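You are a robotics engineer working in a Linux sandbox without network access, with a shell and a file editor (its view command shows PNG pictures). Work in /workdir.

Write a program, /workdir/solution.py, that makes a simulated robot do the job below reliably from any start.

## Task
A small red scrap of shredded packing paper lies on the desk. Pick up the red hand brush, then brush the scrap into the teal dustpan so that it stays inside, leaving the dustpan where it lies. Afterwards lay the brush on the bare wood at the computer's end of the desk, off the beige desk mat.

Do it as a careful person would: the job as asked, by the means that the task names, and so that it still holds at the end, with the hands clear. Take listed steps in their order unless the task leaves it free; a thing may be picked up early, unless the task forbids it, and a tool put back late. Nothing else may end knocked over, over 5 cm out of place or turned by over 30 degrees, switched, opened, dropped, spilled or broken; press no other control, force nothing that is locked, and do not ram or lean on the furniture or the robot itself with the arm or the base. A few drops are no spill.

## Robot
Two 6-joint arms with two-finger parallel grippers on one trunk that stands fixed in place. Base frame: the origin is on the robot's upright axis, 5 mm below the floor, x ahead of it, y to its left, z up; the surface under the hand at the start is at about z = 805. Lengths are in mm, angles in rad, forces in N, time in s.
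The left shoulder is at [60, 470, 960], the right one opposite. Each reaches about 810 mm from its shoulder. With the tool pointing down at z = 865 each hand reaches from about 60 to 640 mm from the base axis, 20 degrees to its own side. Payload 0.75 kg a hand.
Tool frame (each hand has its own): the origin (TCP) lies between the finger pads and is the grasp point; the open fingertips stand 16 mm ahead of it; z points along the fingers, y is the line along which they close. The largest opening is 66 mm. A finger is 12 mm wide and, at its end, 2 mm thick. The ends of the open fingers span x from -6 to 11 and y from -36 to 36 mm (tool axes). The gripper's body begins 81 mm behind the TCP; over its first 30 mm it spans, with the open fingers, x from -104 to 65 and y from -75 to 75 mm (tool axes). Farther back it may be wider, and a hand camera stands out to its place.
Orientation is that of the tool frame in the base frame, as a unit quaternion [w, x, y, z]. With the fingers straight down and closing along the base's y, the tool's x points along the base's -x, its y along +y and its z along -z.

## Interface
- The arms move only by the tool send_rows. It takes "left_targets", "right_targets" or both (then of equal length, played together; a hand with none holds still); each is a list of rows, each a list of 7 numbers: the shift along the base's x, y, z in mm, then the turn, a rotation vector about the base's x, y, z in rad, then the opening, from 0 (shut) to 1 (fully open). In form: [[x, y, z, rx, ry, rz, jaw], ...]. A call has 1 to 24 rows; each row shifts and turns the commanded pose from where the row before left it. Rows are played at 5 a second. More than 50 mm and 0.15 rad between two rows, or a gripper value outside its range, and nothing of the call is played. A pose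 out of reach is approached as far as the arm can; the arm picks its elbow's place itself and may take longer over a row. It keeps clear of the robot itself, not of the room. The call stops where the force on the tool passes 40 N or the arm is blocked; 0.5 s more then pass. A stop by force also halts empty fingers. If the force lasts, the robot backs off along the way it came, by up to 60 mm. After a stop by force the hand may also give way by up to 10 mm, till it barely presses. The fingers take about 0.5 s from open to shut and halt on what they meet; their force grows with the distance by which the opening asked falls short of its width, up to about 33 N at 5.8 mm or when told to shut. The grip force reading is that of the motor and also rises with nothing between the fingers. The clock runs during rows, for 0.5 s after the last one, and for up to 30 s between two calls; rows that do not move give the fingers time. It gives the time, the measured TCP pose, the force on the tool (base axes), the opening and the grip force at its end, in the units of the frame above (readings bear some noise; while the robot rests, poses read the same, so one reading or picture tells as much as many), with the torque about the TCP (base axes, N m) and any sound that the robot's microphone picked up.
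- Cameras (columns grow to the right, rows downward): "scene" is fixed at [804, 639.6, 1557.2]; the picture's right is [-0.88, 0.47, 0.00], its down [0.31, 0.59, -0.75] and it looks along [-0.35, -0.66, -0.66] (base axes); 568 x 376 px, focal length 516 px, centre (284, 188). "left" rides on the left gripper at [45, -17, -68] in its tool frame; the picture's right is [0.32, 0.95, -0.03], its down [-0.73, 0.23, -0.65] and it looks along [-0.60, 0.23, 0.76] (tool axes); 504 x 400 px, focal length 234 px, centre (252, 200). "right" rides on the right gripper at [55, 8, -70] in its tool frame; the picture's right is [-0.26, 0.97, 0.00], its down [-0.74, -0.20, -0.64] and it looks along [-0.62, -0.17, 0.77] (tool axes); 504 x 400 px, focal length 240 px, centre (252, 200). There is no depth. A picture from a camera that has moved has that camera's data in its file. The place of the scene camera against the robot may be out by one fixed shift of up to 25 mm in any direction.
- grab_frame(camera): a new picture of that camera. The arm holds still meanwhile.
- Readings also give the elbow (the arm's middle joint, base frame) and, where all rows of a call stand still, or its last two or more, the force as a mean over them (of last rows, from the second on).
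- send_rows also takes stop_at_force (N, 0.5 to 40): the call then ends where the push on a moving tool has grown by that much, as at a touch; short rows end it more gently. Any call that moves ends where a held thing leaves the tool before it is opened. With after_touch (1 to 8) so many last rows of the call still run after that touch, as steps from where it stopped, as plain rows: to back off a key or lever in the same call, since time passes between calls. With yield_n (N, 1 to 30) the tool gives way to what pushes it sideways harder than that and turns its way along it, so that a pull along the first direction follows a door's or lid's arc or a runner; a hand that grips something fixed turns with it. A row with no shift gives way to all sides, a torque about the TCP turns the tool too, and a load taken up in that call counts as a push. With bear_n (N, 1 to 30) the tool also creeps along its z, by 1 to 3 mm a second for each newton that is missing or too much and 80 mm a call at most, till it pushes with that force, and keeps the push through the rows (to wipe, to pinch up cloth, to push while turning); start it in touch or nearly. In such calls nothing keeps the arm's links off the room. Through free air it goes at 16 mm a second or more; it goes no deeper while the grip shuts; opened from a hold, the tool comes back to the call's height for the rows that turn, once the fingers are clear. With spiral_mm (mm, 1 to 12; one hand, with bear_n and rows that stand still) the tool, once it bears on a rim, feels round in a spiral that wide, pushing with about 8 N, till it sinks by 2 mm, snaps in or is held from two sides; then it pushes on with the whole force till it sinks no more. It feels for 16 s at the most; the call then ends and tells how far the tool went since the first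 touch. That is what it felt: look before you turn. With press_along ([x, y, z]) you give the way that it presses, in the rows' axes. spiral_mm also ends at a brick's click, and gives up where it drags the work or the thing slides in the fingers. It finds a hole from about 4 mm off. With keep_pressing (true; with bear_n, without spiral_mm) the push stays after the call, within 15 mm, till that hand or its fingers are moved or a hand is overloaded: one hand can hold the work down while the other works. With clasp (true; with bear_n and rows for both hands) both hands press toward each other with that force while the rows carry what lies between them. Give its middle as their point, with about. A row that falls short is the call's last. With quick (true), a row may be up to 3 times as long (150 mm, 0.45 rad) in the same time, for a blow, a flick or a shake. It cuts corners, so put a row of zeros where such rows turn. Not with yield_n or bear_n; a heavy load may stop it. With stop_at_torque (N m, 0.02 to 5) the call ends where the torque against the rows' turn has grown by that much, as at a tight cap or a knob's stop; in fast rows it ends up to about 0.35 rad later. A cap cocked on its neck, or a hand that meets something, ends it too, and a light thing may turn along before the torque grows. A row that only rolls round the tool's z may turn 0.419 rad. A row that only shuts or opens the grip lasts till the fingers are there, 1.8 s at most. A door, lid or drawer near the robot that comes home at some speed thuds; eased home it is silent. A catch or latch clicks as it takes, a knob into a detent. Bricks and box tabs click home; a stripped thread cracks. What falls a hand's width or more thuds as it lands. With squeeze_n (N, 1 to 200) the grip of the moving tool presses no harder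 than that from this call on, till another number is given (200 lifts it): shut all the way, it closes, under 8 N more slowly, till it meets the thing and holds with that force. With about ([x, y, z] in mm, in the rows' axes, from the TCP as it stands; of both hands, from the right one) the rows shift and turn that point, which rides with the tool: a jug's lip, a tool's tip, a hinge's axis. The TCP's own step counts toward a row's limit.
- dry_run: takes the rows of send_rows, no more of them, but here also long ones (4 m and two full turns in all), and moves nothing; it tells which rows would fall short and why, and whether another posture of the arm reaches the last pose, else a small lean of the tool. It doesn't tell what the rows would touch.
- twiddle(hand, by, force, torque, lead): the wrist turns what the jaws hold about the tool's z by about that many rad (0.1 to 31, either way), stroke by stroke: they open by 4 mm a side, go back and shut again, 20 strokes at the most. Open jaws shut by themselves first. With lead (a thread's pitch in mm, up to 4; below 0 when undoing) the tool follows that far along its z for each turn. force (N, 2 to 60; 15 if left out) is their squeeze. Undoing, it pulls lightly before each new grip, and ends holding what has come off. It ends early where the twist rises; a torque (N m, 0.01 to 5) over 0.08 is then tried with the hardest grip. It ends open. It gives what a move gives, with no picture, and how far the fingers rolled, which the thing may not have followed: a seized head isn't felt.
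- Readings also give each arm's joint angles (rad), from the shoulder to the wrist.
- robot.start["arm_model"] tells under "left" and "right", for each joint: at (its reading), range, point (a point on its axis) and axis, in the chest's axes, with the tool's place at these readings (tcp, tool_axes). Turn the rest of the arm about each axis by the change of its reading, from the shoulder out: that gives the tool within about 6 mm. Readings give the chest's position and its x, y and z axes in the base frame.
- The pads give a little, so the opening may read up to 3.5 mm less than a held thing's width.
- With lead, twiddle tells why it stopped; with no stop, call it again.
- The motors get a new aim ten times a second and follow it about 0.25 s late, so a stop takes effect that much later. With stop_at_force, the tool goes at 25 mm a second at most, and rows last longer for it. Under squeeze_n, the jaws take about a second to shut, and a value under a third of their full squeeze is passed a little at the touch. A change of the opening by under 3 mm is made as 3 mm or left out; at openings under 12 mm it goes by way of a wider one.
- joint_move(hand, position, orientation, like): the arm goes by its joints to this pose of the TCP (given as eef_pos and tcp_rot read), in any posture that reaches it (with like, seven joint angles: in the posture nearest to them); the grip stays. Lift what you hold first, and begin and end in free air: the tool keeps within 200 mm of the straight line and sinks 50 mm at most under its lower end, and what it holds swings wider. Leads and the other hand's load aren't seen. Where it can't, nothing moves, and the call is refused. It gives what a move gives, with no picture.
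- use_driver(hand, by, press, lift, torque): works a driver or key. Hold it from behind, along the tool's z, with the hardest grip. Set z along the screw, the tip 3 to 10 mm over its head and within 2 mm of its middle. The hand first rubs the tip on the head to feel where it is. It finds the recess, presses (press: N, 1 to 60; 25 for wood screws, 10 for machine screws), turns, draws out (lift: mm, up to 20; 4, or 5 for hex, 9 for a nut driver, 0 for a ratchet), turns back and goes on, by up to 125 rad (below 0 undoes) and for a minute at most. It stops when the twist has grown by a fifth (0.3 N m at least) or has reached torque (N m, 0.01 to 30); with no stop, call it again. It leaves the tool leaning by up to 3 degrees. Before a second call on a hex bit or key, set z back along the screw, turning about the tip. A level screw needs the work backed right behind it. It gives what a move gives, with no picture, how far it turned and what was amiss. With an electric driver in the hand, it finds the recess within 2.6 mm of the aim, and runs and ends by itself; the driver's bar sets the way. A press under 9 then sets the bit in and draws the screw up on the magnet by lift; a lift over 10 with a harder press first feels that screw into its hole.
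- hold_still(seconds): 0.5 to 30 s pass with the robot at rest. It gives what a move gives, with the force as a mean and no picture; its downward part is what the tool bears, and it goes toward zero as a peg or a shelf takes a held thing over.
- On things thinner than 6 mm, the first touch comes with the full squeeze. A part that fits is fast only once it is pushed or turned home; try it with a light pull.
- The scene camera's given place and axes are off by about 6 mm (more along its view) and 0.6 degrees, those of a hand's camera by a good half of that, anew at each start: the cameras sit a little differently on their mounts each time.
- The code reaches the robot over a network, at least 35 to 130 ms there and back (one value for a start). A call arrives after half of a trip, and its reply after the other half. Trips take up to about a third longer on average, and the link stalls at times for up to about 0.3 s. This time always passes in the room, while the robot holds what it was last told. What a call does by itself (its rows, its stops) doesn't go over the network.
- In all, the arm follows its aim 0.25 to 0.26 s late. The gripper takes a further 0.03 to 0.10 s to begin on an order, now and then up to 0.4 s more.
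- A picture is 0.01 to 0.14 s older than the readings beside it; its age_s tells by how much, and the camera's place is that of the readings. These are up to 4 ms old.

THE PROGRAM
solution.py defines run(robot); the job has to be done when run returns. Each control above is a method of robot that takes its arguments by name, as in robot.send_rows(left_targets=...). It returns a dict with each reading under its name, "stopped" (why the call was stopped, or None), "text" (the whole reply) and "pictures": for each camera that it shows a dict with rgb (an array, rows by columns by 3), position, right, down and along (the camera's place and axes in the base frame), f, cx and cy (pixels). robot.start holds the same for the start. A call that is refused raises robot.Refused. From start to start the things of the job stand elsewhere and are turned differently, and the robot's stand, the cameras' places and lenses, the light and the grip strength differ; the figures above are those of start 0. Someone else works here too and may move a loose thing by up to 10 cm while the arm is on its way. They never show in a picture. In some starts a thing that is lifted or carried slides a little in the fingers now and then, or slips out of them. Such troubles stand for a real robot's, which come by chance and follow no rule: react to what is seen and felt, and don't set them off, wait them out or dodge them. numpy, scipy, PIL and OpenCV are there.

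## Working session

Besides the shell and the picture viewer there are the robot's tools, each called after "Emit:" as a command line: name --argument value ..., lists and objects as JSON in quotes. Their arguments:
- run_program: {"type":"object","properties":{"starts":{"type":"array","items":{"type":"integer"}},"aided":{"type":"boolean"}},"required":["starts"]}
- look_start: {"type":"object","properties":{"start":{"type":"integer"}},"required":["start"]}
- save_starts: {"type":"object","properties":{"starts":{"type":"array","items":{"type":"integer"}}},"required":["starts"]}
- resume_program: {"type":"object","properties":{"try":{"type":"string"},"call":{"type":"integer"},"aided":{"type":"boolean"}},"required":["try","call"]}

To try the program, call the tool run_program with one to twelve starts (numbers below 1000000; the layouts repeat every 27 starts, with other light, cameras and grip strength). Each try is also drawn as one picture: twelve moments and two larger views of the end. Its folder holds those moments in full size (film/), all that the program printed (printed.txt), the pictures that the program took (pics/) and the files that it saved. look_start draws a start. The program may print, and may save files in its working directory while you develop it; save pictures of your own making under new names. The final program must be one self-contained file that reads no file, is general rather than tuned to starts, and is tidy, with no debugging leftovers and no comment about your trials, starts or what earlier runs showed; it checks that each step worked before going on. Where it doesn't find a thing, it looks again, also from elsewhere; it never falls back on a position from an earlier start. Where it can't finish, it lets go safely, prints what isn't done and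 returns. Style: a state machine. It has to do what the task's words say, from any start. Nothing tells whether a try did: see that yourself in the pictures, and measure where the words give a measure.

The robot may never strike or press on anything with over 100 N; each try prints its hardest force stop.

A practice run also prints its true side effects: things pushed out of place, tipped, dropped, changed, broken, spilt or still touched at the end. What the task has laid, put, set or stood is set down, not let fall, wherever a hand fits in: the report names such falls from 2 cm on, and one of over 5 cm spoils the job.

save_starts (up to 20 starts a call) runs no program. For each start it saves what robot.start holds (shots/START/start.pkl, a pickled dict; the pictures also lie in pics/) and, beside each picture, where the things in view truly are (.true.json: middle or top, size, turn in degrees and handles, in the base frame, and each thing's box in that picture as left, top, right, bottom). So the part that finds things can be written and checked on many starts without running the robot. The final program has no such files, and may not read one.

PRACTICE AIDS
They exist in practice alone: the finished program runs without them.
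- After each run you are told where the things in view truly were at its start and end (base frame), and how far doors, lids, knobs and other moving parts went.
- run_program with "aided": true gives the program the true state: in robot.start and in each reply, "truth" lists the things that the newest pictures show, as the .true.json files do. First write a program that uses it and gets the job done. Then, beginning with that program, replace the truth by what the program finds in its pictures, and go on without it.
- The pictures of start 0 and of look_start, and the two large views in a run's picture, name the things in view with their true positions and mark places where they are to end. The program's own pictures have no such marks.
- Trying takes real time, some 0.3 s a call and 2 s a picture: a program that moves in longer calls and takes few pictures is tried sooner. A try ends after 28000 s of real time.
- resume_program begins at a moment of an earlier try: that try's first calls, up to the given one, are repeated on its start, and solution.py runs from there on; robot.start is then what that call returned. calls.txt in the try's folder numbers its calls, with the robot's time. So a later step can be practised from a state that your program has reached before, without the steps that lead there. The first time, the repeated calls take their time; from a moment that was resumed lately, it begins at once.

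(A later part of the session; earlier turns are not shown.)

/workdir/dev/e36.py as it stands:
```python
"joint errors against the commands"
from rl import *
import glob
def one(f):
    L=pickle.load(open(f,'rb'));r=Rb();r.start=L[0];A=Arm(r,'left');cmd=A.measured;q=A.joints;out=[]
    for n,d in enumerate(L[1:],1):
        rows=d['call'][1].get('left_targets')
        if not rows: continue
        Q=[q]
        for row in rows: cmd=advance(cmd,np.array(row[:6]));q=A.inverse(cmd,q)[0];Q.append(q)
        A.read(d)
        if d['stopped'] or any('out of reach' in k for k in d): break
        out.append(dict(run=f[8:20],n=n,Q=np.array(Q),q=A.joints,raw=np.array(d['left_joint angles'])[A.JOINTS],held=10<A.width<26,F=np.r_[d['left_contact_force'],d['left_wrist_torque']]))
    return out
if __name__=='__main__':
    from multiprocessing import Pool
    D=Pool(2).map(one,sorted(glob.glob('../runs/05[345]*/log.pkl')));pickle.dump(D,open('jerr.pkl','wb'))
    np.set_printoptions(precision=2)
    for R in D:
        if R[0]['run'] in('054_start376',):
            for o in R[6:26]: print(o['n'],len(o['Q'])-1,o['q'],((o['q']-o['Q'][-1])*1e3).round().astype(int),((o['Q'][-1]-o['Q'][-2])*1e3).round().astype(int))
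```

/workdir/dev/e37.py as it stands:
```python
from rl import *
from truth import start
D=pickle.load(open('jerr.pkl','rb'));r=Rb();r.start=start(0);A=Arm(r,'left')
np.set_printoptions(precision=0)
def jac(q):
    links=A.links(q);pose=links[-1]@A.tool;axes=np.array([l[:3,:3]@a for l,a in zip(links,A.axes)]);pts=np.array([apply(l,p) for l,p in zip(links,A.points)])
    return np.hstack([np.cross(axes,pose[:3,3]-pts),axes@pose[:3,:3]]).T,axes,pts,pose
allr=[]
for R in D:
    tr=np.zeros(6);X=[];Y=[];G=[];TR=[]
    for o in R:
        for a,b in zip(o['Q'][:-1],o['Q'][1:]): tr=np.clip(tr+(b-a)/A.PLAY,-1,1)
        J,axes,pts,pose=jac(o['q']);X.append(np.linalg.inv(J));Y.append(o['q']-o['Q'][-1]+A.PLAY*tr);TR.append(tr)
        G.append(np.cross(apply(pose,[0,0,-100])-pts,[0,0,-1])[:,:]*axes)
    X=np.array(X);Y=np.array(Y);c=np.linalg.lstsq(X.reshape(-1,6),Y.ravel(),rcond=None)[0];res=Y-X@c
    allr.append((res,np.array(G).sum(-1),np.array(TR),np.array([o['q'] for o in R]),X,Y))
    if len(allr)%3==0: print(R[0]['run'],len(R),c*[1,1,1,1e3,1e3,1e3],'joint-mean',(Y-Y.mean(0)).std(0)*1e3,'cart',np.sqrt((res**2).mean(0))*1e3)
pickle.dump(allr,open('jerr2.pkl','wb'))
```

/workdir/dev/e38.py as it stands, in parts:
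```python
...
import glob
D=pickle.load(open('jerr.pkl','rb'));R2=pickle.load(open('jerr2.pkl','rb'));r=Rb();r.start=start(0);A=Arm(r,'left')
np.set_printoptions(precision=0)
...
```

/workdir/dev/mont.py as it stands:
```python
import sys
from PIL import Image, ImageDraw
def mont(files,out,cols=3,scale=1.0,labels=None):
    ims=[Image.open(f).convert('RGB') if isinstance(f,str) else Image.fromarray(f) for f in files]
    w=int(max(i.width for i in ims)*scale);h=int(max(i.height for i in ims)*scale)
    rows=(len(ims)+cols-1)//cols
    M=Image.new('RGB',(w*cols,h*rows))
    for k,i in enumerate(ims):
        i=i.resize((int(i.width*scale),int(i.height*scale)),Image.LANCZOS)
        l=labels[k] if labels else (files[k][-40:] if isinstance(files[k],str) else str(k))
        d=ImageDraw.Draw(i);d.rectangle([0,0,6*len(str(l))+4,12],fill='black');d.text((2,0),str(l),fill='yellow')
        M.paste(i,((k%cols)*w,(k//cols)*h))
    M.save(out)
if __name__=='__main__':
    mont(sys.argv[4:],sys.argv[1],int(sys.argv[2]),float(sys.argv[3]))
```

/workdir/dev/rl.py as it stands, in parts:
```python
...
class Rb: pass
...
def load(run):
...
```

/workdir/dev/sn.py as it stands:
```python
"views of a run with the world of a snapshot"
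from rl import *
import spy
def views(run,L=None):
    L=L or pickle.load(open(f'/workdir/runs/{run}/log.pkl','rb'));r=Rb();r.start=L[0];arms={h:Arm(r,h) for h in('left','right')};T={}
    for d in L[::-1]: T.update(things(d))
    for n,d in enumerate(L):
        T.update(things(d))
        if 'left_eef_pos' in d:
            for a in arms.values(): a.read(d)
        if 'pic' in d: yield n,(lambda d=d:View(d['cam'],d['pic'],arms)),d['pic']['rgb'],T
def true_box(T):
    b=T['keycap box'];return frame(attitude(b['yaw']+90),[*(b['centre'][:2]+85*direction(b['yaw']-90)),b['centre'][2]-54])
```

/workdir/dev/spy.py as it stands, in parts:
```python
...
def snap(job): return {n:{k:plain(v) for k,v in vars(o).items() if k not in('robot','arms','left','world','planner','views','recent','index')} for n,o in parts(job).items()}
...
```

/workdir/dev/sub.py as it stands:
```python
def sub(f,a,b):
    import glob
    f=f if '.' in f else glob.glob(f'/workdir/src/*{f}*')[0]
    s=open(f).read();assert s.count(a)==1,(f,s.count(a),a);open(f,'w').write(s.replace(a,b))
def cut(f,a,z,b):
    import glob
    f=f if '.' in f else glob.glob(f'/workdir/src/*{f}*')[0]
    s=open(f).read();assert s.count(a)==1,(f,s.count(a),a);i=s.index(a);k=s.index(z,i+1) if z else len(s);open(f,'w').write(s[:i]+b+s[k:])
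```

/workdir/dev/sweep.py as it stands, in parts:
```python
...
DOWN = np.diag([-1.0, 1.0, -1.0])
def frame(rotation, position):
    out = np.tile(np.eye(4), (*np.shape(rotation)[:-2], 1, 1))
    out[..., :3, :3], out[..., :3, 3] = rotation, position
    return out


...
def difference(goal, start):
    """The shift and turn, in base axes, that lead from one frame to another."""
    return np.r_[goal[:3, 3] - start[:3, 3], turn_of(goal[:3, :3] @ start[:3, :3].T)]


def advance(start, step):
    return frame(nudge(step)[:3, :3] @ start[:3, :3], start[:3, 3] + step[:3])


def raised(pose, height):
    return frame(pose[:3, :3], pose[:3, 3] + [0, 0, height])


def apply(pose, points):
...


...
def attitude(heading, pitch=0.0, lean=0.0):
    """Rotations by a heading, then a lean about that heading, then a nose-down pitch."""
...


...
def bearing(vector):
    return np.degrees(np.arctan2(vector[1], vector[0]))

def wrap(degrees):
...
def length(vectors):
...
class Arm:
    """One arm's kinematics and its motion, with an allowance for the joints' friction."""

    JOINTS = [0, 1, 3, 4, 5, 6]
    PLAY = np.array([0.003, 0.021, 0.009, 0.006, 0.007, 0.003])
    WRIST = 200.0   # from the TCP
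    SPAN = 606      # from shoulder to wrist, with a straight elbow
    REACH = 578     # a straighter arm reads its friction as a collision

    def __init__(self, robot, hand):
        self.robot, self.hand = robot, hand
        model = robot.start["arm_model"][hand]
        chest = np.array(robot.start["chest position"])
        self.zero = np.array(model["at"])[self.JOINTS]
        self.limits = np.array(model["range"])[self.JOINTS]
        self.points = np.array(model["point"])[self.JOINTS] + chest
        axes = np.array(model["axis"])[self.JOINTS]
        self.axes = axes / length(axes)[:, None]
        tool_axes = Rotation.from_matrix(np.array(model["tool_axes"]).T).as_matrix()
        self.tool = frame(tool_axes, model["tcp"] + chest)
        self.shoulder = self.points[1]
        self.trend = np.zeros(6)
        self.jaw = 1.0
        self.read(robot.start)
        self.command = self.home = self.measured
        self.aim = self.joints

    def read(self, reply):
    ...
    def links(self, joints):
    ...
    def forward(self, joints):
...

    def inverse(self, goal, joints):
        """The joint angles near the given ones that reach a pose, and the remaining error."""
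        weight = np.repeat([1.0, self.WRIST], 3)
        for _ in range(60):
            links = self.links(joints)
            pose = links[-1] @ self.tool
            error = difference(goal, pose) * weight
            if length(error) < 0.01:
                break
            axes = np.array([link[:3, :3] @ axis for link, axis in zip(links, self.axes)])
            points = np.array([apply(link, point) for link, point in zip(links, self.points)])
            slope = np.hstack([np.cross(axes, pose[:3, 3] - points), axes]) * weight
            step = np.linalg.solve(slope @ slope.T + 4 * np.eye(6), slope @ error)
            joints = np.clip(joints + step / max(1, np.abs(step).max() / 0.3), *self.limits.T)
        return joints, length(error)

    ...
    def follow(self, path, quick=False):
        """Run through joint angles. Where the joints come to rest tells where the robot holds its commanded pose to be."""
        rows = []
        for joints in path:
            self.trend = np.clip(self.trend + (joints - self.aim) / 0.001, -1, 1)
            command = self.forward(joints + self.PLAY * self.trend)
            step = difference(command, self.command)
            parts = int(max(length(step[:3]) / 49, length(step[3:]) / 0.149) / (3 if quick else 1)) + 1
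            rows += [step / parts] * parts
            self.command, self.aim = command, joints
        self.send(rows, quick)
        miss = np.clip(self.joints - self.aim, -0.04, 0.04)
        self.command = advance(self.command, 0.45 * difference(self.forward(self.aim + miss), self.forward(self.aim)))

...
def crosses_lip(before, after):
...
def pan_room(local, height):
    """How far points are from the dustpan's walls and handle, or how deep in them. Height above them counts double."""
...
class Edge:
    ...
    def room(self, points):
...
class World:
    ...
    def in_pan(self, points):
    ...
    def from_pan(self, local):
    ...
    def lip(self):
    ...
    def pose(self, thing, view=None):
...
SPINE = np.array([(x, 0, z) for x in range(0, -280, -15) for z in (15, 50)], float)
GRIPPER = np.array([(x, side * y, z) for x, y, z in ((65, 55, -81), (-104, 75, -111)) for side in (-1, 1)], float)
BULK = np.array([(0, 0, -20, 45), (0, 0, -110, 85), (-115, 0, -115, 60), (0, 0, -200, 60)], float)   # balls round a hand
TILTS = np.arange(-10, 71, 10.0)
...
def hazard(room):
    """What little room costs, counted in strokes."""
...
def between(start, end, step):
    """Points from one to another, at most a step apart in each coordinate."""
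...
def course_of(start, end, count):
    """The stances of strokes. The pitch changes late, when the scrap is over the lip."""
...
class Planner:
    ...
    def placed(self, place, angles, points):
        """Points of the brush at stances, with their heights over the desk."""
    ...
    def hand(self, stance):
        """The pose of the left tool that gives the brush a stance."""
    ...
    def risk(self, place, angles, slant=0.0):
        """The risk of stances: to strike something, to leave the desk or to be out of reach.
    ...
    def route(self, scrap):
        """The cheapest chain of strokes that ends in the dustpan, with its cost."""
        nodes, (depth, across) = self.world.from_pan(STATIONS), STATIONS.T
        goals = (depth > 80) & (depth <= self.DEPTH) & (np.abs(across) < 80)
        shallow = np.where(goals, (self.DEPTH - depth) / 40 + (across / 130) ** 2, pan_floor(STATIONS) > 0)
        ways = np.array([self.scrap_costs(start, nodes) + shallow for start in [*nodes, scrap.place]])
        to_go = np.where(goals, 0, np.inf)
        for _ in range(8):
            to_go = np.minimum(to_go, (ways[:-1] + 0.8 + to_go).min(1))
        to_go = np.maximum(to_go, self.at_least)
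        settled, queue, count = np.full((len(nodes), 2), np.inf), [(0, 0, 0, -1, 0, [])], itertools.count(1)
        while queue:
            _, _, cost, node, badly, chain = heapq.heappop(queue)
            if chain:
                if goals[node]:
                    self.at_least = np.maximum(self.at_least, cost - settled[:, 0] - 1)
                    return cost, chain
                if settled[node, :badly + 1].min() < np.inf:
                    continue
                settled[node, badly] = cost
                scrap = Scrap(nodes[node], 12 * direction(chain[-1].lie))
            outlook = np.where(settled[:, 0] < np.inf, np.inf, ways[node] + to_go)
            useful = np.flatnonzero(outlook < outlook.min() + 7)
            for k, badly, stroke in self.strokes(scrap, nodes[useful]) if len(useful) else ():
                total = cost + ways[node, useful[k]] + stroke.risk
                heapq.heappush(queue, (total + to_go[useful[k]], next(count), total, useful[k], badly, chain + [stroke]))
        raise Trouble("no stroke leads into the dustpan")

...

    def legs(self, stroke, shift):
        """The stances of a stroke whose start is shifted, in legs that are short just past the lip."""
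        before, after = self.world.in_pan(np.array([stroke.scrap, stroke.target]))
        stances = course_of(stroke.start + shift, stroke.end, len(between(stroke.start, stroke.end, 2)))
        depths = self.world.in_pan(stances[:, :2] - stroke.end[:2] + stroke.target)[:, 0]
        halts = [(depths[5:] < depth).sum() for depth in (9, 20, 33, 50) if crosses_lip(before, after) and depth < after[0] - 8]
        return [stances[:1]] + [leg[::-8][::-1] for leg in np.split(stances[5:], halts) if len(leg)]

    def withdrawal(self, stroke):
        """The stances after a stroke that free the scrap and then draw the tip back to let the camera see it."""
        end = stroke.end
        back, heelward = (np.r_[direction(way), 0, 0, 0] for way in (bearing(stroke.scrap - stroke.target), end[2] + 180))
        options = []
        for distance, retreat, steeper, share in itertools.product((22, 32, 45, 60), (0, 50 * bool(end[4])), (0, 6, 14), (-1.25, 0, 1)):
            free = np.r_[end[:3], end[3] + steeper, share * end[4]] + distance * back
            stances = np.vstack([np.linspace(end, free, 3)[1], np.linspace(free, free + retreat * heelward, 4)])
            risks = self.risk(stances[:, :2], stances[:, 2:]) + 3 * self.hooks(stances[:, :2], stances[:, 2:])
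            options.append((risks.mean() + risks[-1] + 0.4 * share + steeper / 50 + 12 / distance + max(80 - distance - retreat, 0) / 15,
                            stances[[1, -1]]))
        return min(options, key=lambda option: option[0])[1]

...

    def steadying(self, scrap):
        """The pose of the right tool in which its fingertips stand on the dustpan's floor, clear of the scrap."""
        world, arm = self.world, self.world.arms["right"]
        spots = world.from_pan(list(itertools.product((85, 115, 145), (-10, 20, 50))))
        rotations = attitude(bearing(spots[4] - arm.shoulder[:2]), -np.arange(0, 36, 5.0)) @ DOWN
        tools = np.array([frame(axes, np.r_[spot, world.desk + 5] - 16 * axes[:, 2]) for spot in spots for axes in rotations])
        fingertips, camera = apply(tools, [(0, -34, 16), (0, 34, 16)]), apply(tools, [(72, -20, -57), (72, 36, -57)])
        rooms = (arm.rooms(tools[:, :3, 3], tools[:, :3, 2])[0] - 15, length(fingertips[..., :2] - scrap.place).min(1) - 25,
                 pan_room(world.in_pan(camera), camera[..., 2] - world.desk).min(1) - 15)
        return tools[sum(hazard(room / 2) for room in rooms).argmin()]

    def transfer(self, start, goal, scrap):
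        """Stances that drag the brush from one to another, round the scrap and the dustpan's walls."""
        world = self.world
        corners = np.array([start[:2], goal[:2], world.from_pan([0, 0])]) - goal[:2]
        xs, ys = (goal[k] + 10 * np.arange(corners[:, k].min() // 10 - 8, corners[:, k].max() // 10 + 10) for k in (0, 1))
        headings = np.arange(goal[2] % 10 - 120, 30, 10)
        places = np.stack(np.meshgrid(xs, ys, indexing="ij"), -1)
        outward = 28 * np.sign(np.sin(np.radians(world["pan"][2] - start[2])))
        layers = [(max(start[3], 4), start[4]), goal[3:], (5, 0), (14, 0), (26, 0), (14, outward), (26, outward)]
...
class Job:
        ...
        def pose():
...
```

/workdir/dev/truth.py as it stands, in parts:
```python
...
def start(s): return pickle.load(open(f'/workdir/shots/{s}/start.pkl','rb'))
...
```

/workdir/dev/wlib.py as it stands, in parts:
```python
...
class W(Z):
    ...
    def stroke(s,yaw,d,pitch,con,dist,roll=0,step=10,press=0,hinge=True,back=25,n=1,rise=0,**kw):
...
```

```bash
cd /workdir/dev; cat > e45.py <<'E'
from rl import *
from e36 import one
import glob
from multiprocessing import Pool
if __name__=='__main__':
    D=Pool(2).map(one,sorted(glob.glob('../runs/05[69]*/log.pkl')));pickle.dump(D,open('jerr.pkl','wb'))
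    np.set_printoptions(precision=2)
    for R in D:
        if R[0]['run'] in('059_start429',):
            for o in R:
                if 56<o['n']<120: print(o['n'],len(o['Q'])-1,o['q'],((o['q']-o['Q'][-1])*1e3).round().astype(int),((o['Q'][-1]-o['Q'][-2])*1e3).round().astype(int),o['F'][:3].round())
E
python e45.py; python e37.py >/dev/null; sed -i 's/^S=\[\]/sys.exit()/' e38.py; python e38.py
```

```text
57 13 [ 0.44  0.92  0.98  0.43  0.56 -1.37] [ -9   8   2  20  31 -30] [ 10  27 -43  12  18   4] [-27.  12.   0.]
63 1 [ 0.44  0.92  0.96  0.4   0.56 -1.34] [-10  21 -14  25  44 -31] [  4 -11  -4 -30  -5  28] [-23.  12.   0.]
64 6 [ 0.63  0.76  1.12 -0.25  0.72 -0.64] [-15  41 -25  53  11 -39] [ 27 -36  80 -41 -19  56] [ 24. -15.  -1.]
66 1 [ 0.66  0.75  1.14 -0.3   0.76 -0.58] [-12  35 -20  35   0 -20] [ 28 -11  22 -35  48  46] [ 20. -13.  -3.]
68 1 [ 0.69  0.75  1.13 -0.33  0.83 -0.54] [-17  39 -15  44  10 -25] [ 29  -3 -21 -37  59  44] [-0.  3. -6.]
70 2 [ 0.72  0.71  1.19 -0.37  0.83 -0.49] [-15  37 -28  40   6 -30] [ 28 -32  46 -27   9  45] [ 19. -15.  -3.]
72 5 [ 0.85  0.61  1.37 -0.46  0.84 -0.3 ] [-13  36 -23  34  14 -26] [ 29 -25  44 -19 -18  44] [ 16. -17.  -2.]
75 20 [ 0.36  0.68  1.01  0.92  1.   -1.44] [ -3  19 -13  -7  25  10] [ -55   59  -50  159   81 -175] [-27.   8.  -6.]
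82 14 [ 0.16  0.49  1.35  0.27  1.19 -1.41] [  5  11 -50  19  51   6] [-21  42  56   6 -42 -39] [ 5. -2.  6.]
87 24 [ 0.29  0.81  1.09  0.25  0.76 -1.48] [ -8   0   8  11  29 -21] [ 17  20 -33  11   5  10] [-26.   8.  -1.]
88 13 [ 0.44  0.94  1.03  0.84  0.47 -1.75] [-12   4   3  -7  44  -5] [ 20  16 -43   1  -5  16] [-20.   9.   4.]
91 1 [ 0.44  0.94  1.02  0.84  0.47 -1.74] [ -3  34 -10  -6  39   0] [ -8 -30   3  -5   2  -2] [-7.  1. -3.]
92 6 [ 0.5   0.81  1.08  0.2   0.66 -1.27] [-11  41 -24  35  20 -14] [ 17 -17  13 -83  47  45] [ 24. -12.  -4.]
94 1 [ 0.51  0.79  1.08  0.15  0.69 -1.24] [-14  38 -23  37  21 -17] [ 13 -11   4 -58  31  29] [ 24. -12.  -2.]
98 7 [ 0.4   0.8   1.06  0.4   0.74 -1.54] [ -5  50 -28  23  33 -13] [   5  -30   18 -161   19  126] [ 25. -10.  -4.]
102 10 [ 0.37  0.95  0.93  0.85  0.85 -1.97] [ -4  12  -8 -21  34  11] [ -50   81  -99  190  111 -195] [-28.  10.   0.]
105 1 [ 0.37  0.95  0.92  0.85  0.85 -1.97] [ -4  57 -24  -3  54   9] [  0 -46  15 -18 -20   8] [ 3. -2. -7.]
106 8 [ 0.67  0.57  1.35 -0.11  0.71 -1.05] [-12  31 -26  42  29 -26] [ 29 -34  54 -55  -5  66] [ 19. -13.  -0.]
110 6 [ 0.52  0.65  1.19  0.1   0.86 -1.33] [  3  48 -29  29  33 -16] [-16 -25  36 -32   5   4] [ 22. -13.  -2.]
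113 16 [ 0.31  1.13  0.82  1.2   1.18 -1.87] [  4  13 -10 -22  16  24] [-17  54 -40  98  51 -23] [-30.   8.   5.]
116 8 [ 0.57  0.76  1.11  0.14  0.81 -1.32] [-10  49 -33  44  43 -24] [  51  -38   45 -185  -41  132] [ 25. -16.  -2.]
117 7 [ 0.73  0.47  1.54 -0.21  0.76 -0.93] [-17  30 -25  57  30 -43] [ 25 -32  50 -40   0  53] [ 16. -13.  -2.]
['t'] rms [6. 8. 8. 8. 7. 8.] t [ -4. -21.  -9.  -6.  -6.  -4.]
   off [ 0. -1.  3. 20. -7.  0.] [1. 1. 1. 3. 2. 2.]
['t', 'c'] rms [5. 7. 7. 7. 5. 7.] t [ -4. -21. -10.  -5.  -6.  -4.] c [   0.   26.    8.    1.   -2. 4119.]
   off [  -1.    0.   10.   21.  -12. 4120.] [1. 1. 1. 3. 2. 2.]
['t', 'g'] rms [5. 6. 7. 7. 5. 7.] t [ -4. -21. -10.  -5.  -5.  -4.] g [  -0.    5.    3.   16.    1. 2493.]
   off [ -0.  -0.   9.  18. -13.   0.] [1. 1. 1. 3. 2. 2.]
['t', 'g', 'tg'] rms [5. 6. 7. 6. 5. 7.] t [ -4. -11.  -5.  -2.  -5.  -4.] g [  -0.    5.    3.   16.    1. 1762.] tg [  0.  -2.  -2. -12.  -4. -85.]
   off [ -0.  -0.   9.  18. -13.   0.] [1. 1. 1. 3. 2. 2.]
['t', 'g', 'tg', 'c', 'v'] rms [5. 6. 6. 6. 5. 6.] t [ -3. -11.  -6.  -1.  -3.  -2.] g [  -0.    5.    1.   14.    3. 2614.] tg [   0.   -2.   -0.   -8.   -2. 2086.] c [  -0.    1.    4.    1.   -0. 3386.] v [-2. -2. -4. -4. -3. -2.]
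   off [  -1.   -0.    9.   20.  -13. 3387.] [1. 1. 1. 3. 2. 2.]
['t', 'g', 'tg', 'c', 'v'] rms [5. 7. 6. 6. 5. 6.] t [-4. -9. -5. -0. -3. -2.] g [  -0.    5.    0.   14.    4. 3709.] tg [   0.   -2.   -1.   -8.   -3. 1967.] c [ -0.  -1.   7.   0.  -0. 642.] v [-2. -6. -4. -4. -4. -2.]
   off [ -0.  -0.   9.  18. -14. 643.] [1. 1. 1. 3. 2. 2.]
```

```bash
cd /workdir/dev; cat > e46.py <<'E'
from rl import *
run=sys.argv[1]
L=pickle.load(open(f'../runs/{run}/log.pkl','rb'));S=pickle.load(open(f'../runs/{run}/snap.pkl','rb'));r=Rb();r.start=L[0];A=Arm(r,'left');cmd=A.measured;C={0:cmd}
for n,d in enumerate(L[1:],1):
    for row in d['call'][1].get('left_targets') or []: cmd=advance(cmd,np.array(row[:6]))
    C[n]=cmd
for (n,name),s in S.items():
    a=s['left'];print(n,name,'miss',((a['joints']-a['aim'])*1e3).round().astype(int),difference(A.forward(a['joints']),A.forward(a['aim']))[:3].round(),'offset',(difference(a['command'],C[n])*[1,1,1,1e3,1e3,1e3]).round().astype(int))
E
python e46.py 059_start429 | tail -28
```

```text
35 withdraw miss [ 2 -3  4 -7 -3 16] [-1.  1. -1.] offset [-4  1 -1 -8 28 -2]
36 find_scrap miss [ -4 -11  -3 -18   7 -17] [ 4. -0.  6.] offset [-3  1  2 -7 20 -4]
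37 approach miss [ -4 -11  -3 -18   7 -17] [ 4. -0.  6.] offset [-3  1  2 -7 20 -4]
38 sweep miss [  5  22 -14 -12  15   7] [ 1. -2. -3.] offset [ -2   0   0 -10   2  -7]
45 withdraw miss [-1 12 11  9 -3 -3] [ -3.   2. -11.] offset [-3  2 -6  6  9 -4]
46 find_scrap miss [2 9 1 6 2 2] [-2. -0. -5.] offset [-4  1 -8  8 14 -3]
48 approach miss [2 9 1 6 2 2] [-2. -0. -5.] offset [-4  1 -8  8 14 -3]
49 sweep miss [ -1  36 -38  11  42  21] [-1. -3. -8.] offset [ -4   0 -12   7  18  -3]
54 withdraw miss [-2  0  9 -9 -7  5] [ 0.  3. -5.] offset [ -4   0 -17   4  29 -18]
55 find_scrap miss [ -7   9 -19   2  24   6] [1. 2. 0.] offset [ -4   0 -17   0  37 -14]
56 approach miss [ -7   9 -19   2  24   6] [1. 2. 0.] offset [ -4   0 -17   0  37 -14]
57 sweep miss [ -4   3  -1   8  19 -24] [-2.  2. -3.] offset [ -5   1 -18   6  44 -11]
73 withdraw miss [ 3  1 -5 -8  6  2] [ 0. -1.  1.] offset [ 2  2 -6 -3 25  5]
73 find_scrap miss [ 3  1 -5 -8  6  2] [ 0. -1.  1.] offset [ 2  2 -6 -3 25  5]
73 approach miss [ 3  1 -5 -8  6  2] [ 0. -1.  1.] offset [ 2  2 -6 -3 25  5]
88 sweep miss [ -4  -9  45  29 -11 -43] [ -5.   5. -10.] offset [ -1   0 -12   3  36 -16]
95 withdraw miss [-5 -7  1  8  0 -4] [1. 1. 4.] offset [ -1   2 -10  -1  38   3]
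98 find_scrap miss [  6   6   0   6   7 -12] [-3. -4. -4.] offset [ -3   1 -12   2  42  -8]
100 approach miss [  6   6   0   6   7 -12] [-3. -4. -4.] offset [ -3   1 -12   2  42  -8]
102 sweep miss [ -3   0  18   4  -2 -16] [-2.  3. -6.] offset [ -4   2 -15  14  40 -20]
107 withdraw miss [ -1 -13 -22 -10   8   4] [ 6. -2. 15.] offset [ -2   2 -11  -1  41   3]
110 find_scrap miss [  8   7 -10  -1  14  -4] [-3. -4. -1.] offset [ -3   0 -11   4  44  -3]
111 approach miss [  8   7 -10  -1  14  -4] [-3. -4. -1.] offset [ -3   0 -11   4  44  -3]
113 sweep miss [  3 -18  47  -1 -27  -4] [-3.  1. -5.] offset [ -4   0 -13   5  29 -27]
118 withdraw miss [ -9 -13 -10   9  12 -20] [4. 2. 9.] offset [-2  1 -8 -3 39  6]
121 find_scrap miss [ 6 11 -2 -1  3  2] [-2. -2. -6.] offset [ -3   0 -10   0  45  -6]
123 lay_down miss [ 6 11 -2 -1  3  2] [-2. -2. -6.] offset [ -3   0 -10   0  45  -6]
143 inspect miss [-2 10  7  0 -9 -9] [ 0.  1. -7.] offset [ 0  0 -1  1  3 -4]
```

```bash
cd /workdir/dev; for f in e39.py e40.py; do echo "# $f"; cat $f | cut -c1-240; done
```

```text
# e39.py
from sn import *
ims=[]
for run in('054_start374','054_start353','055_start398','055_start404','054_start375','054_start364'):
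    S=pickle.load(open(f'../runs/{run}/snap.pkl','rb'));key=[k for k in S if k[1]=='approach'][-1];w=spy.restore(vars(sweep),run,key).world;w.held=False;w.known={'pan'};w.mat=None
    for n,mk,raw,T in views(run):
        if n!=6: continue
        v=mk();w.learn(v);B=w.pose('pan')@np.linalg.inv(true_pan(T))@true_box(T);M=np.linalg.inv(w.camera(v))@B
        y,z=np.meshgrid(np.arange(120,-120,-1.),np.arange(120,-20,-1.));f=v.sample(raw,v.project(apply(M,np.stack([0*y,y,z],-1))))
        y,x=np.meshgrid(np.arange(120,-120,-1.),np.arange(190,-10,-1.));t=v.sample(raw,v.project(apply(M,np.stack([x,y,0*y+108],-1))))
        im=np.vstack([t,f]);ims.append(im.astype(np.uint8));lg=np.log(im+8);b=(lg[...,1]-lg[...,2]<-.17)
        r=b[:,25:215].mean(1)>.35;e=np.flatnonzero(np.diff(r));c=b[245:300].mean(0)>.5
        print(run,'top x',190-e[e<199],'front z',320-e[e>=200],'y',120-np.flatnonzero(np.diff(c))[[0,-1]],'chroma',np.median((lg[...,0]-lg[...,1])[b]).round(2),np.median((lg[...,1]-lg[...,2])[b]).round(2));break
cv2.imwrite('m.png',np.hstack(ims)[...,::-1])
# e40.py
"replay logs through the present filter; box errors in the pan's frame"
from sn import *
import glob,time
def one(f):
    L=pickle.load(open(f,'rb'));name=f.split('/')[-2];T={};t0=time.process_time()
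    for d in L[::-1]: T.update(things(d))
    class F: start=L[0]
    job=Job(F);w=job.world;A=job.left;closed=False;out=[];N=0
    def err():
        B=w.pose('pan')@np.linalg.inv(true_pan(T))@true_box(T);c=apply(B,[[0,100,0],[0,-100,0]]);return '%d,%d,%d'%(*(w.box.room(c)-4).round(),max(-99,w.flank.room(c[1])))
    for n,d in enumerate(L[1:110],1):
        _,k=d['call'];t=things(d);T.update(t)
        if 'pic' in d:
            v=View(d['cam'],d['pic'],job.arms);job.views.append(v);w.learn(v);N+=1
            if 'box' in v.things and 'keycap box' in T: out.append('%d:'%n+err())
            continue
        for h,a in job.arms.items():
            a.read(d)
            for row in k.get(h+'_targets',[]): a.jaw=row[6]
        if A.jaw==0 and not w.mat:
            if not(w.map_desk(job.views) and w.find_box(job.views)): out.insert(0,'NOMAP %s'%bool(w.mat));break
            out.append(str(edge_errs(w,T)[:4])+(err() if 'keycap box' in T else ''))
        if not w.held and 15<A.width<26:
            t=(np.linalg.inv(w.pose('brush'))@w.tool('left',A.joints))[:3,3];w.reset('grip',[t[0],0,t[2],0,0]);w.held=True
        if closed and A.jaw==1:
            if w.held: Q=w.pose('brush');w.held=False;w.reset('brush',[*Q[:2,3],bearing(Q[:,0]),0])
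            w.loosen('brush',[30,30,5,1])
        closed=A.jaw==0
    return '%s %d/%d %.1fs '%(name[9:],len(out)-1,N,(time.process_time()-t0)/N)+' '.join(out[:1]+out[1::2]+[str(w.map_desk(job.views[:6]+job.views[-10:]) and edge_errs(w,T)[:4])])
if __name__=='__main__':
    from multiprocessing import Pool
    print('\n'.join(Pool(2).map(one,sorted(sum((glob.glob(f'/workdir/runs/{a}*/log.pkl') for a in sys.argv[1:]),[])),1)))
```

```bash
cd /workdir/dev; cat > e47.py <<'E'
"online models of the arm's lag: one step ahead errors"
from rl import *
from truth import start
D=pickle.load(open('jerr.pkl','rb'));R2=pickle.load(open('jerr2.pkl','rb'));r=Rb();r.start=start(0);A=Arm(r,'left')
np.set_printoptions(precision=1)
def out(q,e):
    "TCP height, tip along, tip across"
    P,Q=A.forward(q),A.forward(q+e);d=difference(Q,P);y=P[:3,1];h=np.array([y[1],-y[0]])/np.hypot(*y[:2]);dh=np.radians(wrap(bearing(Q[:3,1])-bearing(y)))
    return [d[2],d[:2]@h,d[:2]@[-h[1],h[0]]+250*dh]
def old(k=.45):
    E=[]
    for R,(res,G,TR,Q,X,Y) in zip(D,R2):
        c=np.zeros(6)
        for o,x,y in zip(R,X,Y):
            e=y-x@c;c=c+k*np.linalg.solve(x,np.clip(e,-.04,.04))
            if o['held']: E.append(out(o['q'],e))
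    return np.array(E)
def kf(cart=1,play=.3,common=.3,sag=1,walk=2e-3,noise=6e-3,keep=1,bias=0,prior=1):
    E=[]
    for R,(res,G,TR,Q,X,Y) in zip(D,R2):
        sd=np.r_[cart*np.array([2,2,3,.02,.01,.005]),[play]*6,common,sag*.3,[bias]*6];P=np.diag(sd**2);c=np.zeros(20);c[13]=sag;c[:6]=prior*cart*np.array([0,0,3+6*sag,.02,-.007-.006*sag,0])
        for o,x,y,t,g in zip(R,X,Y,TR,G):
            H=np.c_[x,np.diag(A.PLAY*t),A.PLAY*t,g/1e5*[0,5,3,16,1,0],np.eye(6)]
            F=np.diag(np.r_[np.ones(14),[keep]*6]);c=F@c;P=F@P@F;P[14:,14:]+=np.eye(6)*walk**2
            e=y-H@c;K=P@H.T@np.linalg.inv(H@P@H.T+np.eye(6)*noise**2);c=c+K@np.clip(e,-.04,.04);P=P-K@H@P
            if o['held']: E.append(out(o['q'],e))
        if show: print(R[0]['run'],((1-c[6:12]-c[12])*A.PLAY*1e3).round(),c[13].round(1))
    return np.array(E)
def rep(n,E): print(n,np.sqrt((E**2).mean(0)),np.percentile(abs(E),95,axis=0))
show=0
for k in(0,.2,.45,.7): rep(('old',k),old(k))
for kw in [{},dict(walk=0),dict(keep=.5,walk=4e-3,noise=4e-3),dict(keep=.7,walk=3e-3,noise=5e-3),dict(sag=0),dict(play=0),dict(common=0),dict(play=0,common=0),dict(cart=0,sag=0,bias=.02,walk=4e-3),dict(sag=0,prior=0),dict(sag=0,prior=0,walk=0)]: rep(kw,kf(**kw))
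show=1;kf()
E
python e47.py
```

```text
('old', 0) [11.5  5.   7.3] [20.6  7.1 13.7]
('old', 0.2) [6.2 2.8 4.7] [12.   4.1  7.9]
('old', 0.45) [5.5 2.7 4.6] [11.   4.3  8.1]
('old', 0.7) [5.5 2.6 4.5] [11.5  4.4  8.5]
{} [3.6 2.8 4.2] [7.3 3.9 7.6]
{'walk': 0} [3.9 2.9 4.7] [7.6 3.4 7.9]
{'keep': 0.5, 'walk': 0.004, 'noise': 0.004} [3.7 2.6 4. ] [7.5 3.6 7.3]
{'keep': 0.7, 'walk': 0.003, 'noise': 0.005} [3.6 2.6 4.1] [7.5 3.7 7.5]
{'sag': 0} [4.8 3.1 4.4] [9.  4.5 7.9]
{'play': 0} [3.6 2.9 4.3] [7.2 4.1 7.7]
{'common': 0} [3.6 2.8 4.2] [7.3 3.9 7.6]
{'play': 0, 'common': 0} [3.6 2.9 4.3] [7.3 4.2 7.8]
{'cart': 0, 'sag': 0, 'bias': 0.02, 'walk': 0.004} [5.4 3.3 6. ] [10.9  6.5 12.3]
{'sag': 0, 'prior': 0} [4.8 3.1 4.4] [9.  4.6 7.9]
{'sag': 0, 'prior': 0, 'walk': 0} [14.6  4.9  5.7] [25.5  6.9  9.7]
056_start380 [ 3. 22.  9.  6.  6.  4.] 1.1
056_start381 [ 2. 22.  9.  4.  6.  3.] 1.0
056_start391 [ 3. 22.  9.  5.  6.  3.] 1.1
056_start394 [ 5. 24. 11.  5.  7.  3.] 1.0
056_start397 [ 4. 22.  9.  6.  5.  3.] 0.9
056_start401 [ 3. 22.  9.  5.  5.  4.] 1.1
056_start402 [ 4. 20.  9.  6.  6.  4.] 1.0
056_start403 [ 4. 21. 10.  5.  5.  3.] 1.1
059_start407 [ 3. 22.  9.  6.  6.  4.] 1.0
059_start408 [ 3. 20.  8.  3.  5.  3.] 1.1
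059_start418 [ 4. 22. 11.  6.  6.  4.] 1.0
059_start421 [ 3. 22. 10.  5.  7.  2.] 1.0
059_start424 [ 3. 21.  9.  6.  5.  3.] 1.0
059_start428 [ 3. 21. 10.  6.  6.  4.] 1.0
059_start429 [ 4. 19. 10.  6.  6.  3.] 1.1
059_start430 [ 3. 20.  7.  4.  5.  4.] 1.0
```

```bash
cd /workdir/dev; python - <<'E'
import re
s=open('e47.py').read();s=s[:s.index('show=0')]
s+='''
def new(k,S=(0,5,3,16,1,0),play=A.PLAY,tg=np.zeros(6),init=1):
    E=[]
    for R,(res,G,TR,Q,X,Y) in zip(D,R2):
        q=R[0]['Q'][0];links=A.links(q);pose=links[-1]@A.tool;axes=np.array([l[:3,:3]@a for l,a in zip(links,A.axes)]);pts=np.array([apply(l,p) for l,p in zip(links,A.points)])
        J=np.hstack([np.cross(axes,pose[:3,3]-pts),axes@pose[:3,:3]]).T;g0=(np.cross(apply(pose,[0,0,-100])-pts,[0,0,-1])*axes).sum(1)
        c=-init*J@(g0/1e5*S)
        for o,x,y,t,g in zip(R,X,Y,TR,G):
            e=y-A.PLAY*t+(play+tg*abs(g)/1e5)*t-g/1e5*S-x@c;c=c+k*np.linalg.solve(x,np.clip(e,-.04,.04))
            if o['held']: E.append(out(o['q'],e))
    return np.array(E)
for k in(0,.1,.2,.3,.45,.6): rep(k,new(k))
rep('tg',new(.3,play=np.array([4,11,5,2,5,4])/1e3,tg=np.array([0,2,2,12,4,0])))
rep('S',new(.3,S=(0,5,3,16,0,0)));rep('S',new(.3,S=(0,6,3,16,4,0)));rep('S',new(.3,S=(0,5,5,16,1,0)))
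'''
open('e48.py','w').write(s)
E
python e48.py
```

```text
0 [5.  3.1 4.9] [9.  3.9 9.2]
0.1 [3.7 2.8 4.6] [7.2 3.5 7.9]
0.2 [3.6 2.7 4.5] [7.5 3.8 7.7]
0.3 [3.6 2.6 4.5] [7.3 4.  7.9]
0.45 [3.7 2.5 4.4] [7.7 4.  8. ]
0.6 [3.8 2.5 4.3] [8.  4.3 7.7]
tg [3.5 2.5 4.3] [7.4 3.8 7.1]
S [3.6 2.6 4.5] [7.3 4.  7.9]
S [3.6 2.6 4.5] [7.5 4.  8.4]
S [3.6 2.7 4.6] [7.5 3.9 8.3]
```

```bash
cd /workdir/dev; cat sub.py; cat rig.py | cut -c1-260; echo ------; cat rake.py | cut -c1-260; cat build.py
```

```text
def sub(f,a,b):
    import glob
    f=f if '.' in f else glob.glob(f'/workdir/src/*{f}*')[0]
    s=open(f).read();assert s.count(a)==1,(f,s.count(a),a);open(f,'w').write(s.replace(a,b))
def cut(f,a,z,b):
    import glob
    f=f if '.' in f else glob.glob(f'/workdir/src/*{f}*')[0]
    s=open(f).read();assert s.count(a)==1,(f,s.count(a),a);i=s.index(a);k=s.index(z,i+1) if z else len(s);open(f,'w').write(s[:i]+b+s[k:])
"practice rig: the right hand re-places the scrap between trial strokes"
from ex import *
import pickle,traceback,time,signal
class Rig:
    def __init__(s,robot,limit):
        def bark(*a): raise SystemError('watchdog')
        signal.signal(signal.SIGALRM,bark);signal.alarm(limit+300);s.end=time.time()+limit
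        s.j=j=Job(R(robot));s.w=j.world;s.pl=j.planner;s.out=[];s.log=open('rig.txt','w',buffering=1)
        j.survey();j.pick_up();j.take_handle();j.find_scrap();s.p0=None;s.age=0
    def say(s,*a): print(*a,file=s.log)
    def finger(s,place,psi,h):
        w=s.w;sh=w.arms['right'].shoulder;b=bearing(place-sh[:2]);psi=(psi-b+110)%180-110
        for t in range(0,40,2):
            Rm=attitude(b,-t)@attitude(psi)@DOWN;p=np.r_[place,w.desk+w.floor(place)+h]-16*Rm[:,2]-2*Rm[:,0]
            if length(p-200*Rm[:,2]-sh)<570: return frame(Rm,p)
        raise Trouble('far')
    def settle(s,pose,n=3):
        j=s.j
        for _ in range(n):
            j.move('right',[pose],25)
            if length(difference(pose,s.w.tool('right',j.arms['right'].joints))[:3])<3: break
    def go(s,A):
        path=s.pl.transfer(s.j.stance(),A,s.j.scrap)[::-3][::-1];s.j.watch(s.j.scrap.place,path);s.j.drag(path,48)
    def park(s):
        if s.w.in_pan(s.j.stance())[1]>-200: s.go(np.r_[s.w.from_pan([-10,-225]),-80,8,0])
    def find(s):
        j=s.j;j.scrap=j.spot_scrap([j.scrap.place]*2+[s.w.from_pan([150,30]),s.w.from_pan([0,30])]) or (j.uncover() and j.scrap)
    def put(s,uv,a):
        j=s.j;w=s.w;A=j.arms['right']
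        for k in range(3):
            c=j.scrap;psi=bearing(c.half);u,v=w.in_pan(c.place);op=.36;pl=c.place
            if 0<u<215 and abs(v)<122 and (u>185 or abs(v)>100):
                pl=w.from_pan(np.clip([u,v],[0,-103],[187,103]));s.say('wall',i([u,v]))
            A.jaw=op;j.move('right',[s.finger(pl,psi,110)],48);s.settle(s.finger(pl,psi,14));s.settle(s.finger(pl,psi,-7-2*k),2)
            A.set_jaw(0);j.move('right',[s.finger(pl,psi,25),s.finger(pl,psi,85)],30);s.say('pick',i([u,v]),A.width)
            if A.width>.6: break
            j.move('right',[advance(j.tool('right'),np.r_[-60,0,130,0,0,0])],48);s.find()
        else: raise SystemError('no pick')
        pl=w.from_pan(uv);psi=w['pan'][2]+a
        j.move('right',[s.finger(pl,psi,85)],48);s.settle(s.finger(pl,psi,3));A.set_jaw(.3 if A.width<12 else .6)
        j.move('right',[s.finger(pl,psi,60),advance(s.finger(pl,psi,60),np.r_[-90,-30,140,0,0,0])],48)
        A.jaw=1.0;j.scrap=Scrap(pl,c.half);s.find()
    def note(s,*row):
        s.out.append(row);pickle.dump(s.out,open('res.pkl','wb'));s.say('ROW',i(row))
    def uva(s): return (*s.w.in_pan(s.j.scrap.place),(bearing(s.j.scrap.half)-s.w['pan'][2])%180)
    def loop(s,trial):
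        bad=0
        while time.time()<s.end and bad<6:
            try: trial()
            except Trouble as e: bad+=1;s.say(traceback.format_exc()[-600:])
def main(robot,limit,trial):
    g=None
    try: g=Rig(robot,limit);g.rng=np.random.default_rng(int(time.time()*1000)%2**31);g.loop(lambda:trial(g))
    except BaseException as e: print(repr(e));open('err.txt','w').write(traceback.format_exc())
    signal.alarm(0);print(g and len(g.out))
------
from ex import *
import signal,traceback
def trial(j,h,a,p0,rate,p1,lean=22,lean1=22,course=0,pace=7,delay=0,show=1):
    w=j.world;c=j.scrap;H=wrap(w['pan'][2]-180+h);d=direction(H);way=direction(w['pan'][2]+course);n=direction(H-90)
    def at(s,c):
        k=way@direction(w['pan'][2]);u=w.in_pan(c.place)[0]+s*k;f=np.clip((u+3-delay)*rate/(p1-p0),0,1)
        return np.r_[c.place+way*s-a*d-13*n,H,p0+f*(p1-p0),lean+f*(lean1-lean)]
    s0=-c.extent(n)-10;A=at(s0,c)
    j.travel(A);c=j.spot_scrap([c.place]) or c
    D=(40-w.in_pan(c.place)[0])/(way@direction(w['pan'][2]))
    path=[at(s,c) for s in np.arange(s0,D,pace)]
    j.watch(c.place,path[::-1]);j.drag(path[:1]);j.look('right');s0=S();P0=P()
    if show:
        for q in path[1:]: j.drag([q]);print('  ',i(w.in_pan(q)),'p%.1f'%q[3],'z',T['hand brush']['centre'][2],'|',i(S()),'|',i(wrap(P()-P0)))
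    else: j.drag(path[1:],max(1.5*pace,30))
    j.look('right');s1=S()
    j.drag([path[-1]-np.r_[way*22,0,0,path[-1][4]]],20);j.scrap=Scrap(c.place+way*D,np.zeros(2));c=j.spot_scrap([j.scrap.place,c.place])
    print((h,a,p0,rate,p1),i(s0),'->',i(s1),'|',i(S()),'seen',c and i(w.in_pan(c.place)),'dpan',i(wrap(P()-P0)))
    if c: j.scrap=c
    return not c or w.in_pan(c.place)[0]>5
def main(robot,run,V):
    def bark(*a): raise SystemError('watchdog')
    signal.signal(signal.SIGALRM,bark);signal.alarm(1200)
    try:
        j=begin(robot,run);j.scrap=j.spot_scrap([j.scrap.place]) or j.scrap
        for v in V:
            if trial(j,*v): break
    except BaseException: print(traceback.format_exc()[-500:])
    signal.alarm(0)
import glob,sys,shutil
src=''.join(open(f).read() for f in sorted(glob.glob('/workdir/src/*.py')))
open('/workdir/dev/sweep.py','w').write(src)
if 'final' in sys.argv: open('/workdir/solution.py','w').write(src)
elif 'dev' in sys.argv: open('/workdir/solution.py','w').write(src+open('/workdir/dev/hook.py').read())
```

```bash
cd /workdir; cp -r src src_059; cd dev; python - <<'E'
from sub import *
sub('arm','''with an allowance for the joints' friction."""''','''with an allowance for the joints' friction and give."""''')
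sub('arm','''    WRIST = 200.0 ''','''    GIVE = np.array([0, 5, 3, 16, 0, 0]) * 1e-5     # for each mm of lever that the hand's weight has
    WRIST = 200.0 ''')
sub('arm','''        self.command = self.home = self.measured
        self.aim = self.joints
''','''        self.home, self.aim = self.measured, self.joints
        self.command = self.forward(self.joints - self.sag(self.joints))
''')
cut('arm','    def inverse(self','            step = np.linalg.solve','''    def slope(self, links, point):
        """How a point of the tool shifts and turns with each joint."""
        axes = np.array([link[:3, :3] @ axis for link, axis in zip(links, self.axes)])
        pivots = np.array([apply(link, pivot) for link, pivot in zip(links, self.points)])
        return np.hstack([np.cross(axes, point - pivots), axes])

    def sag(self, joints):
        links = self.links(joints)
        return -self.GIVE * self.slope(links, apply(links[-1] @ self.tool, [0, 0, -self.WRIST / 2]))[:, 2]

    def inverse(self, goal, joints):
        """The joint angles near the given ones that reach a pose, and the remaining error."""
        weight = np.repeat([1.0, self.WRIST], 3)
        for _ in range(60):
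            links = self.links(joints)
            pose = links[-1] @ self.tool
            error = difference(goal, pose) * weight
            if length(error) < 0.01:
                break
            slope = self.slope(links, pose[:3, 3]) * weight
''')
sub('arm','self.forward(joints + self.PLAY * self.trend)','self.forward(joints + self.PLAY * self.trend - self.sag(joints))')
sub('arm','0.45 * difference','0.35 * difference')
sub('plan','''        to_go = np.maximum(to_go, self.at_least)
''','''        at_least = np.maximum(to_go, self.at_least)
''')
sub('plan','(total + to_go[useful[k]], next','(total + at_least[useful[k]], next')
sub('plan','(across / 130) ** 2','(across / 60) ** 2')
cut('plan','    def legs(self','    def withdrawal','''    def legs(self, stroke, shift):
        """The stances of a stroke whose start is shifted, in legs that are short where the bristles climb the lip."""
        stances = course_of(stroke.start + shift, stroke.end, len(between(stroke.start, stroke.end, 2)))
        local = self.world.in_pan(stances[:, :2] - stroke.end[:2] + stroke.target)
        halts = [(local[5:, 0] < depth).sum() for depth in (9, 20, 33, 50) if crosses_lip(local[0], local[-1]) and depth < local[-1, 0] - 8]
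        return [stances[:1]] + [leg[::-8][::-1] for leg in np.split(stances[5:], halts) if len(leg)]

''')
cut('plan','    def steadying(self','    def transfer','''    def steadying(self, scrap, stances):
        """The pose of the right tool in which its fingertips stand on the dustpan's floor while the brush moves, after its risk."""
        world, arm, radii = self.world, self.world.arms["right"], BULK[:, 3]
        spots = world.from_pan(list(itertools.product((85, 115, 145, 165), range(-70, 71, 20))))
        turns, tilts = np.meshgrid((-30, 0, 30), np.arange(0, 31, 6.0))
        rotations = attitude(bearing(spots.mean(0) - arm.shoulder[:2]) + turns.ravel(), -tilts.ravel()) @ DOWN
        tools = np.array([frame(axes, np.r_[spot, 5] - 16 * axes[:, 2]) for spot in spots for axes in rotations])
        parts, bulk = apply(tools, FINGERS), apply(tools, BULK[:, :3])
        brush = self.placed(stances[:, :2], stances[:, 2:], SPINE).reshape(-1, 3)
        left = apply(np.array([raised(self.hand(stance), -world.desk) for stance in stances]), BULK[:, :3])
        rooms = (np.min(arm.rooms(tools[:, :3, 3] + [0, 0, world.desk], tools[:, :3, 2]), 0) - 10,
                 length(parts[:, :2, :2] - scrap.place).min(1) - 25, pan_room(world.in_pan(parts), parts[..., 2]).min(1) - 12,
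                 length(parts[:, :, None] - brush).min((1, 2)) - 35, (world.back.room(bulk) - world.OVERHANG - radii).min(1),
                 (world.end.room(bulk) + 60 - radii).min(1),
                 (length(bulk[:, None, :, None] - left[:, None]) - radii - radii[:, None]).min((1, 2, 3)))
        risks = sum(hazard(room) + hazard(room / 4) / 20 for room in rooms)
        return risks.min(), raised(tools[risks.argmin()], world.desk)

''')
sub('plan','''BULK = np.array''','''FINGERS = np.array([(x, side * y, z) for x, y, z in ((2, 34, 16), (0, 50, -30), (72, 32, -57)) for side in (-1, 1)], float)
BULK = np.array''')
E
python build.py dev; cat sn.py | cut -c1-200; cat tw.py | cut -c1-220; cat e10.py | cut -c1-220
```

```text
"views of a run with the world of a snapshot"
from rl import *
import spy
def views(run,L=None):
    L=L or pickle.load(open(f'/workdir/runs/{run}/log.pkl','rb'));r=Rb();r.start=L[0];arms={h:Arm(r,h) for h in('left','right')};T={}
    for d in L[::-1]: T.update(things(d))
    for n,d in enumerate(L):
        T.update(things(d))
        if 'left_eef_pos' in d:
            for a in arms.values(): a.read(d)
        if 'pic' in d: yield n,(lambda d=d:View(d['cam'],d['pic'],arms)),d['pic']['rgb'],T
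def true_box(T):
    b=T['keycap box'];return frame(attitude(b['yaw']+90),[*(b['centre'][:2]+85*direction(b['yaw']-90)),b['centre'][2]-54])
"worlds from truth, and plan drawings"
from rl import *
from truth import truth,start
def world(s):
    T=truth(s);r=Rb();r.start=start(s);arms={h:Arm(r,h) for h in('left','right')};w=World(arms)
    D=T['standing desk right end_top'];a=D['yaw']+90;o=np.array(D['top'][:2]);ex,ey=direction([a,a+90])
    w.reset('desk',D['top'][2]);P=true_pan(T);w.reset('pan',[*P[:2,3],bearing(P[:,0])]);B=true_brush(T);w.reset('brush',[*B[:2,3],bearing(B[:,0]),2])
    w.front=Edge(ex,o@ex-262);w.mat=Edge(-ey,-o@ey-220);w.back=Edge(-ex,-o@ex-245);w.end=Edge(ey,o@ey-215)
    w.box=Edge(-ex,-o@ex-254);w.flank=Edge(-ey,-o@ey+88)
    if 'keycap box' in T:
        b=T['keycap box'];c=np.array(b['centre'][:2]);e=direction([b['yaw'],b['yaw']-90]);w.box=Edge(e[1],c@e[1]+82);w.flank=Edge(e[0],c@e[0]+100)
    w.reset('grip',[-253,0,64,0,0]);S=T['paper shred']
    return w,Scrap(np.array(S['centre'][:2]),12*direction(S['yaw']))
F=lambda p:(int(400-p[1]),int(850-p[0]))
def sketch(w):
    im=np.full((750,800,3),255,np.uint8)
    for e in(w.front,w.mat,w.box,w.end):
        c=e.inward*e.offset;t=e.inward[::-1]*[1,-1]*2000;cv2.line(im,F(c-t),F(c+t),(0,0,0),1)
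    for l in([[0,122],[205,122],[205,-122],[0,-122]],[[205,12],[342,12],[342,-12],[205,-12]]): cv2.polylines(im,[np.array([F(p) for p in w.from_pan(l)])],False,(0,150,150),3)
    cv2.polylines(im,[np.array([F(p) for p in w.from_pan([[0,122],[0,-122]])])],False,(0,150,150),1)
    return im
def stance(im,c,col): cv2.line(im,F(c[:2]),F(c[:2]-150*direction(c[2])),col,2);cv2.line(im,F(c[:2]),F(c[:2]-253*direction(c[2])),col,1)
from tw import *
import time
ims=[];ss=list(map(int,sys.argv[1:])) or list(range(27))
for s in ss:
    w,S=world(s);p=Planner(w)
    t=time.time();c,ch=p.route(S);im=sketch(w)
    print(s,'%.1f %.1fs'%(c,time.time()-t),w.in_pan(S.place).round(),*['| phi%d/%d h%d p%d-%d r%.1f >%d,%d a%d'%(k.slant,round(k.slant+k.start[2]-k.end[2]),k.start[2],k.start[3],k.end[3],k.risk,*w.in_pan(k.target).round(
    for k in ch: stance(im,k.start,(0,180,0));stance(im,k.end,(0,0,255));cv2.arrowedLine(im,F(k.scrap),F(k.target),(255,0,0),2)
    ims.append(im)
mont(ims,'/workdir/dev/m.png',min(7,len(ss)),.35 if len(ss)>8 else .6,ss)
```

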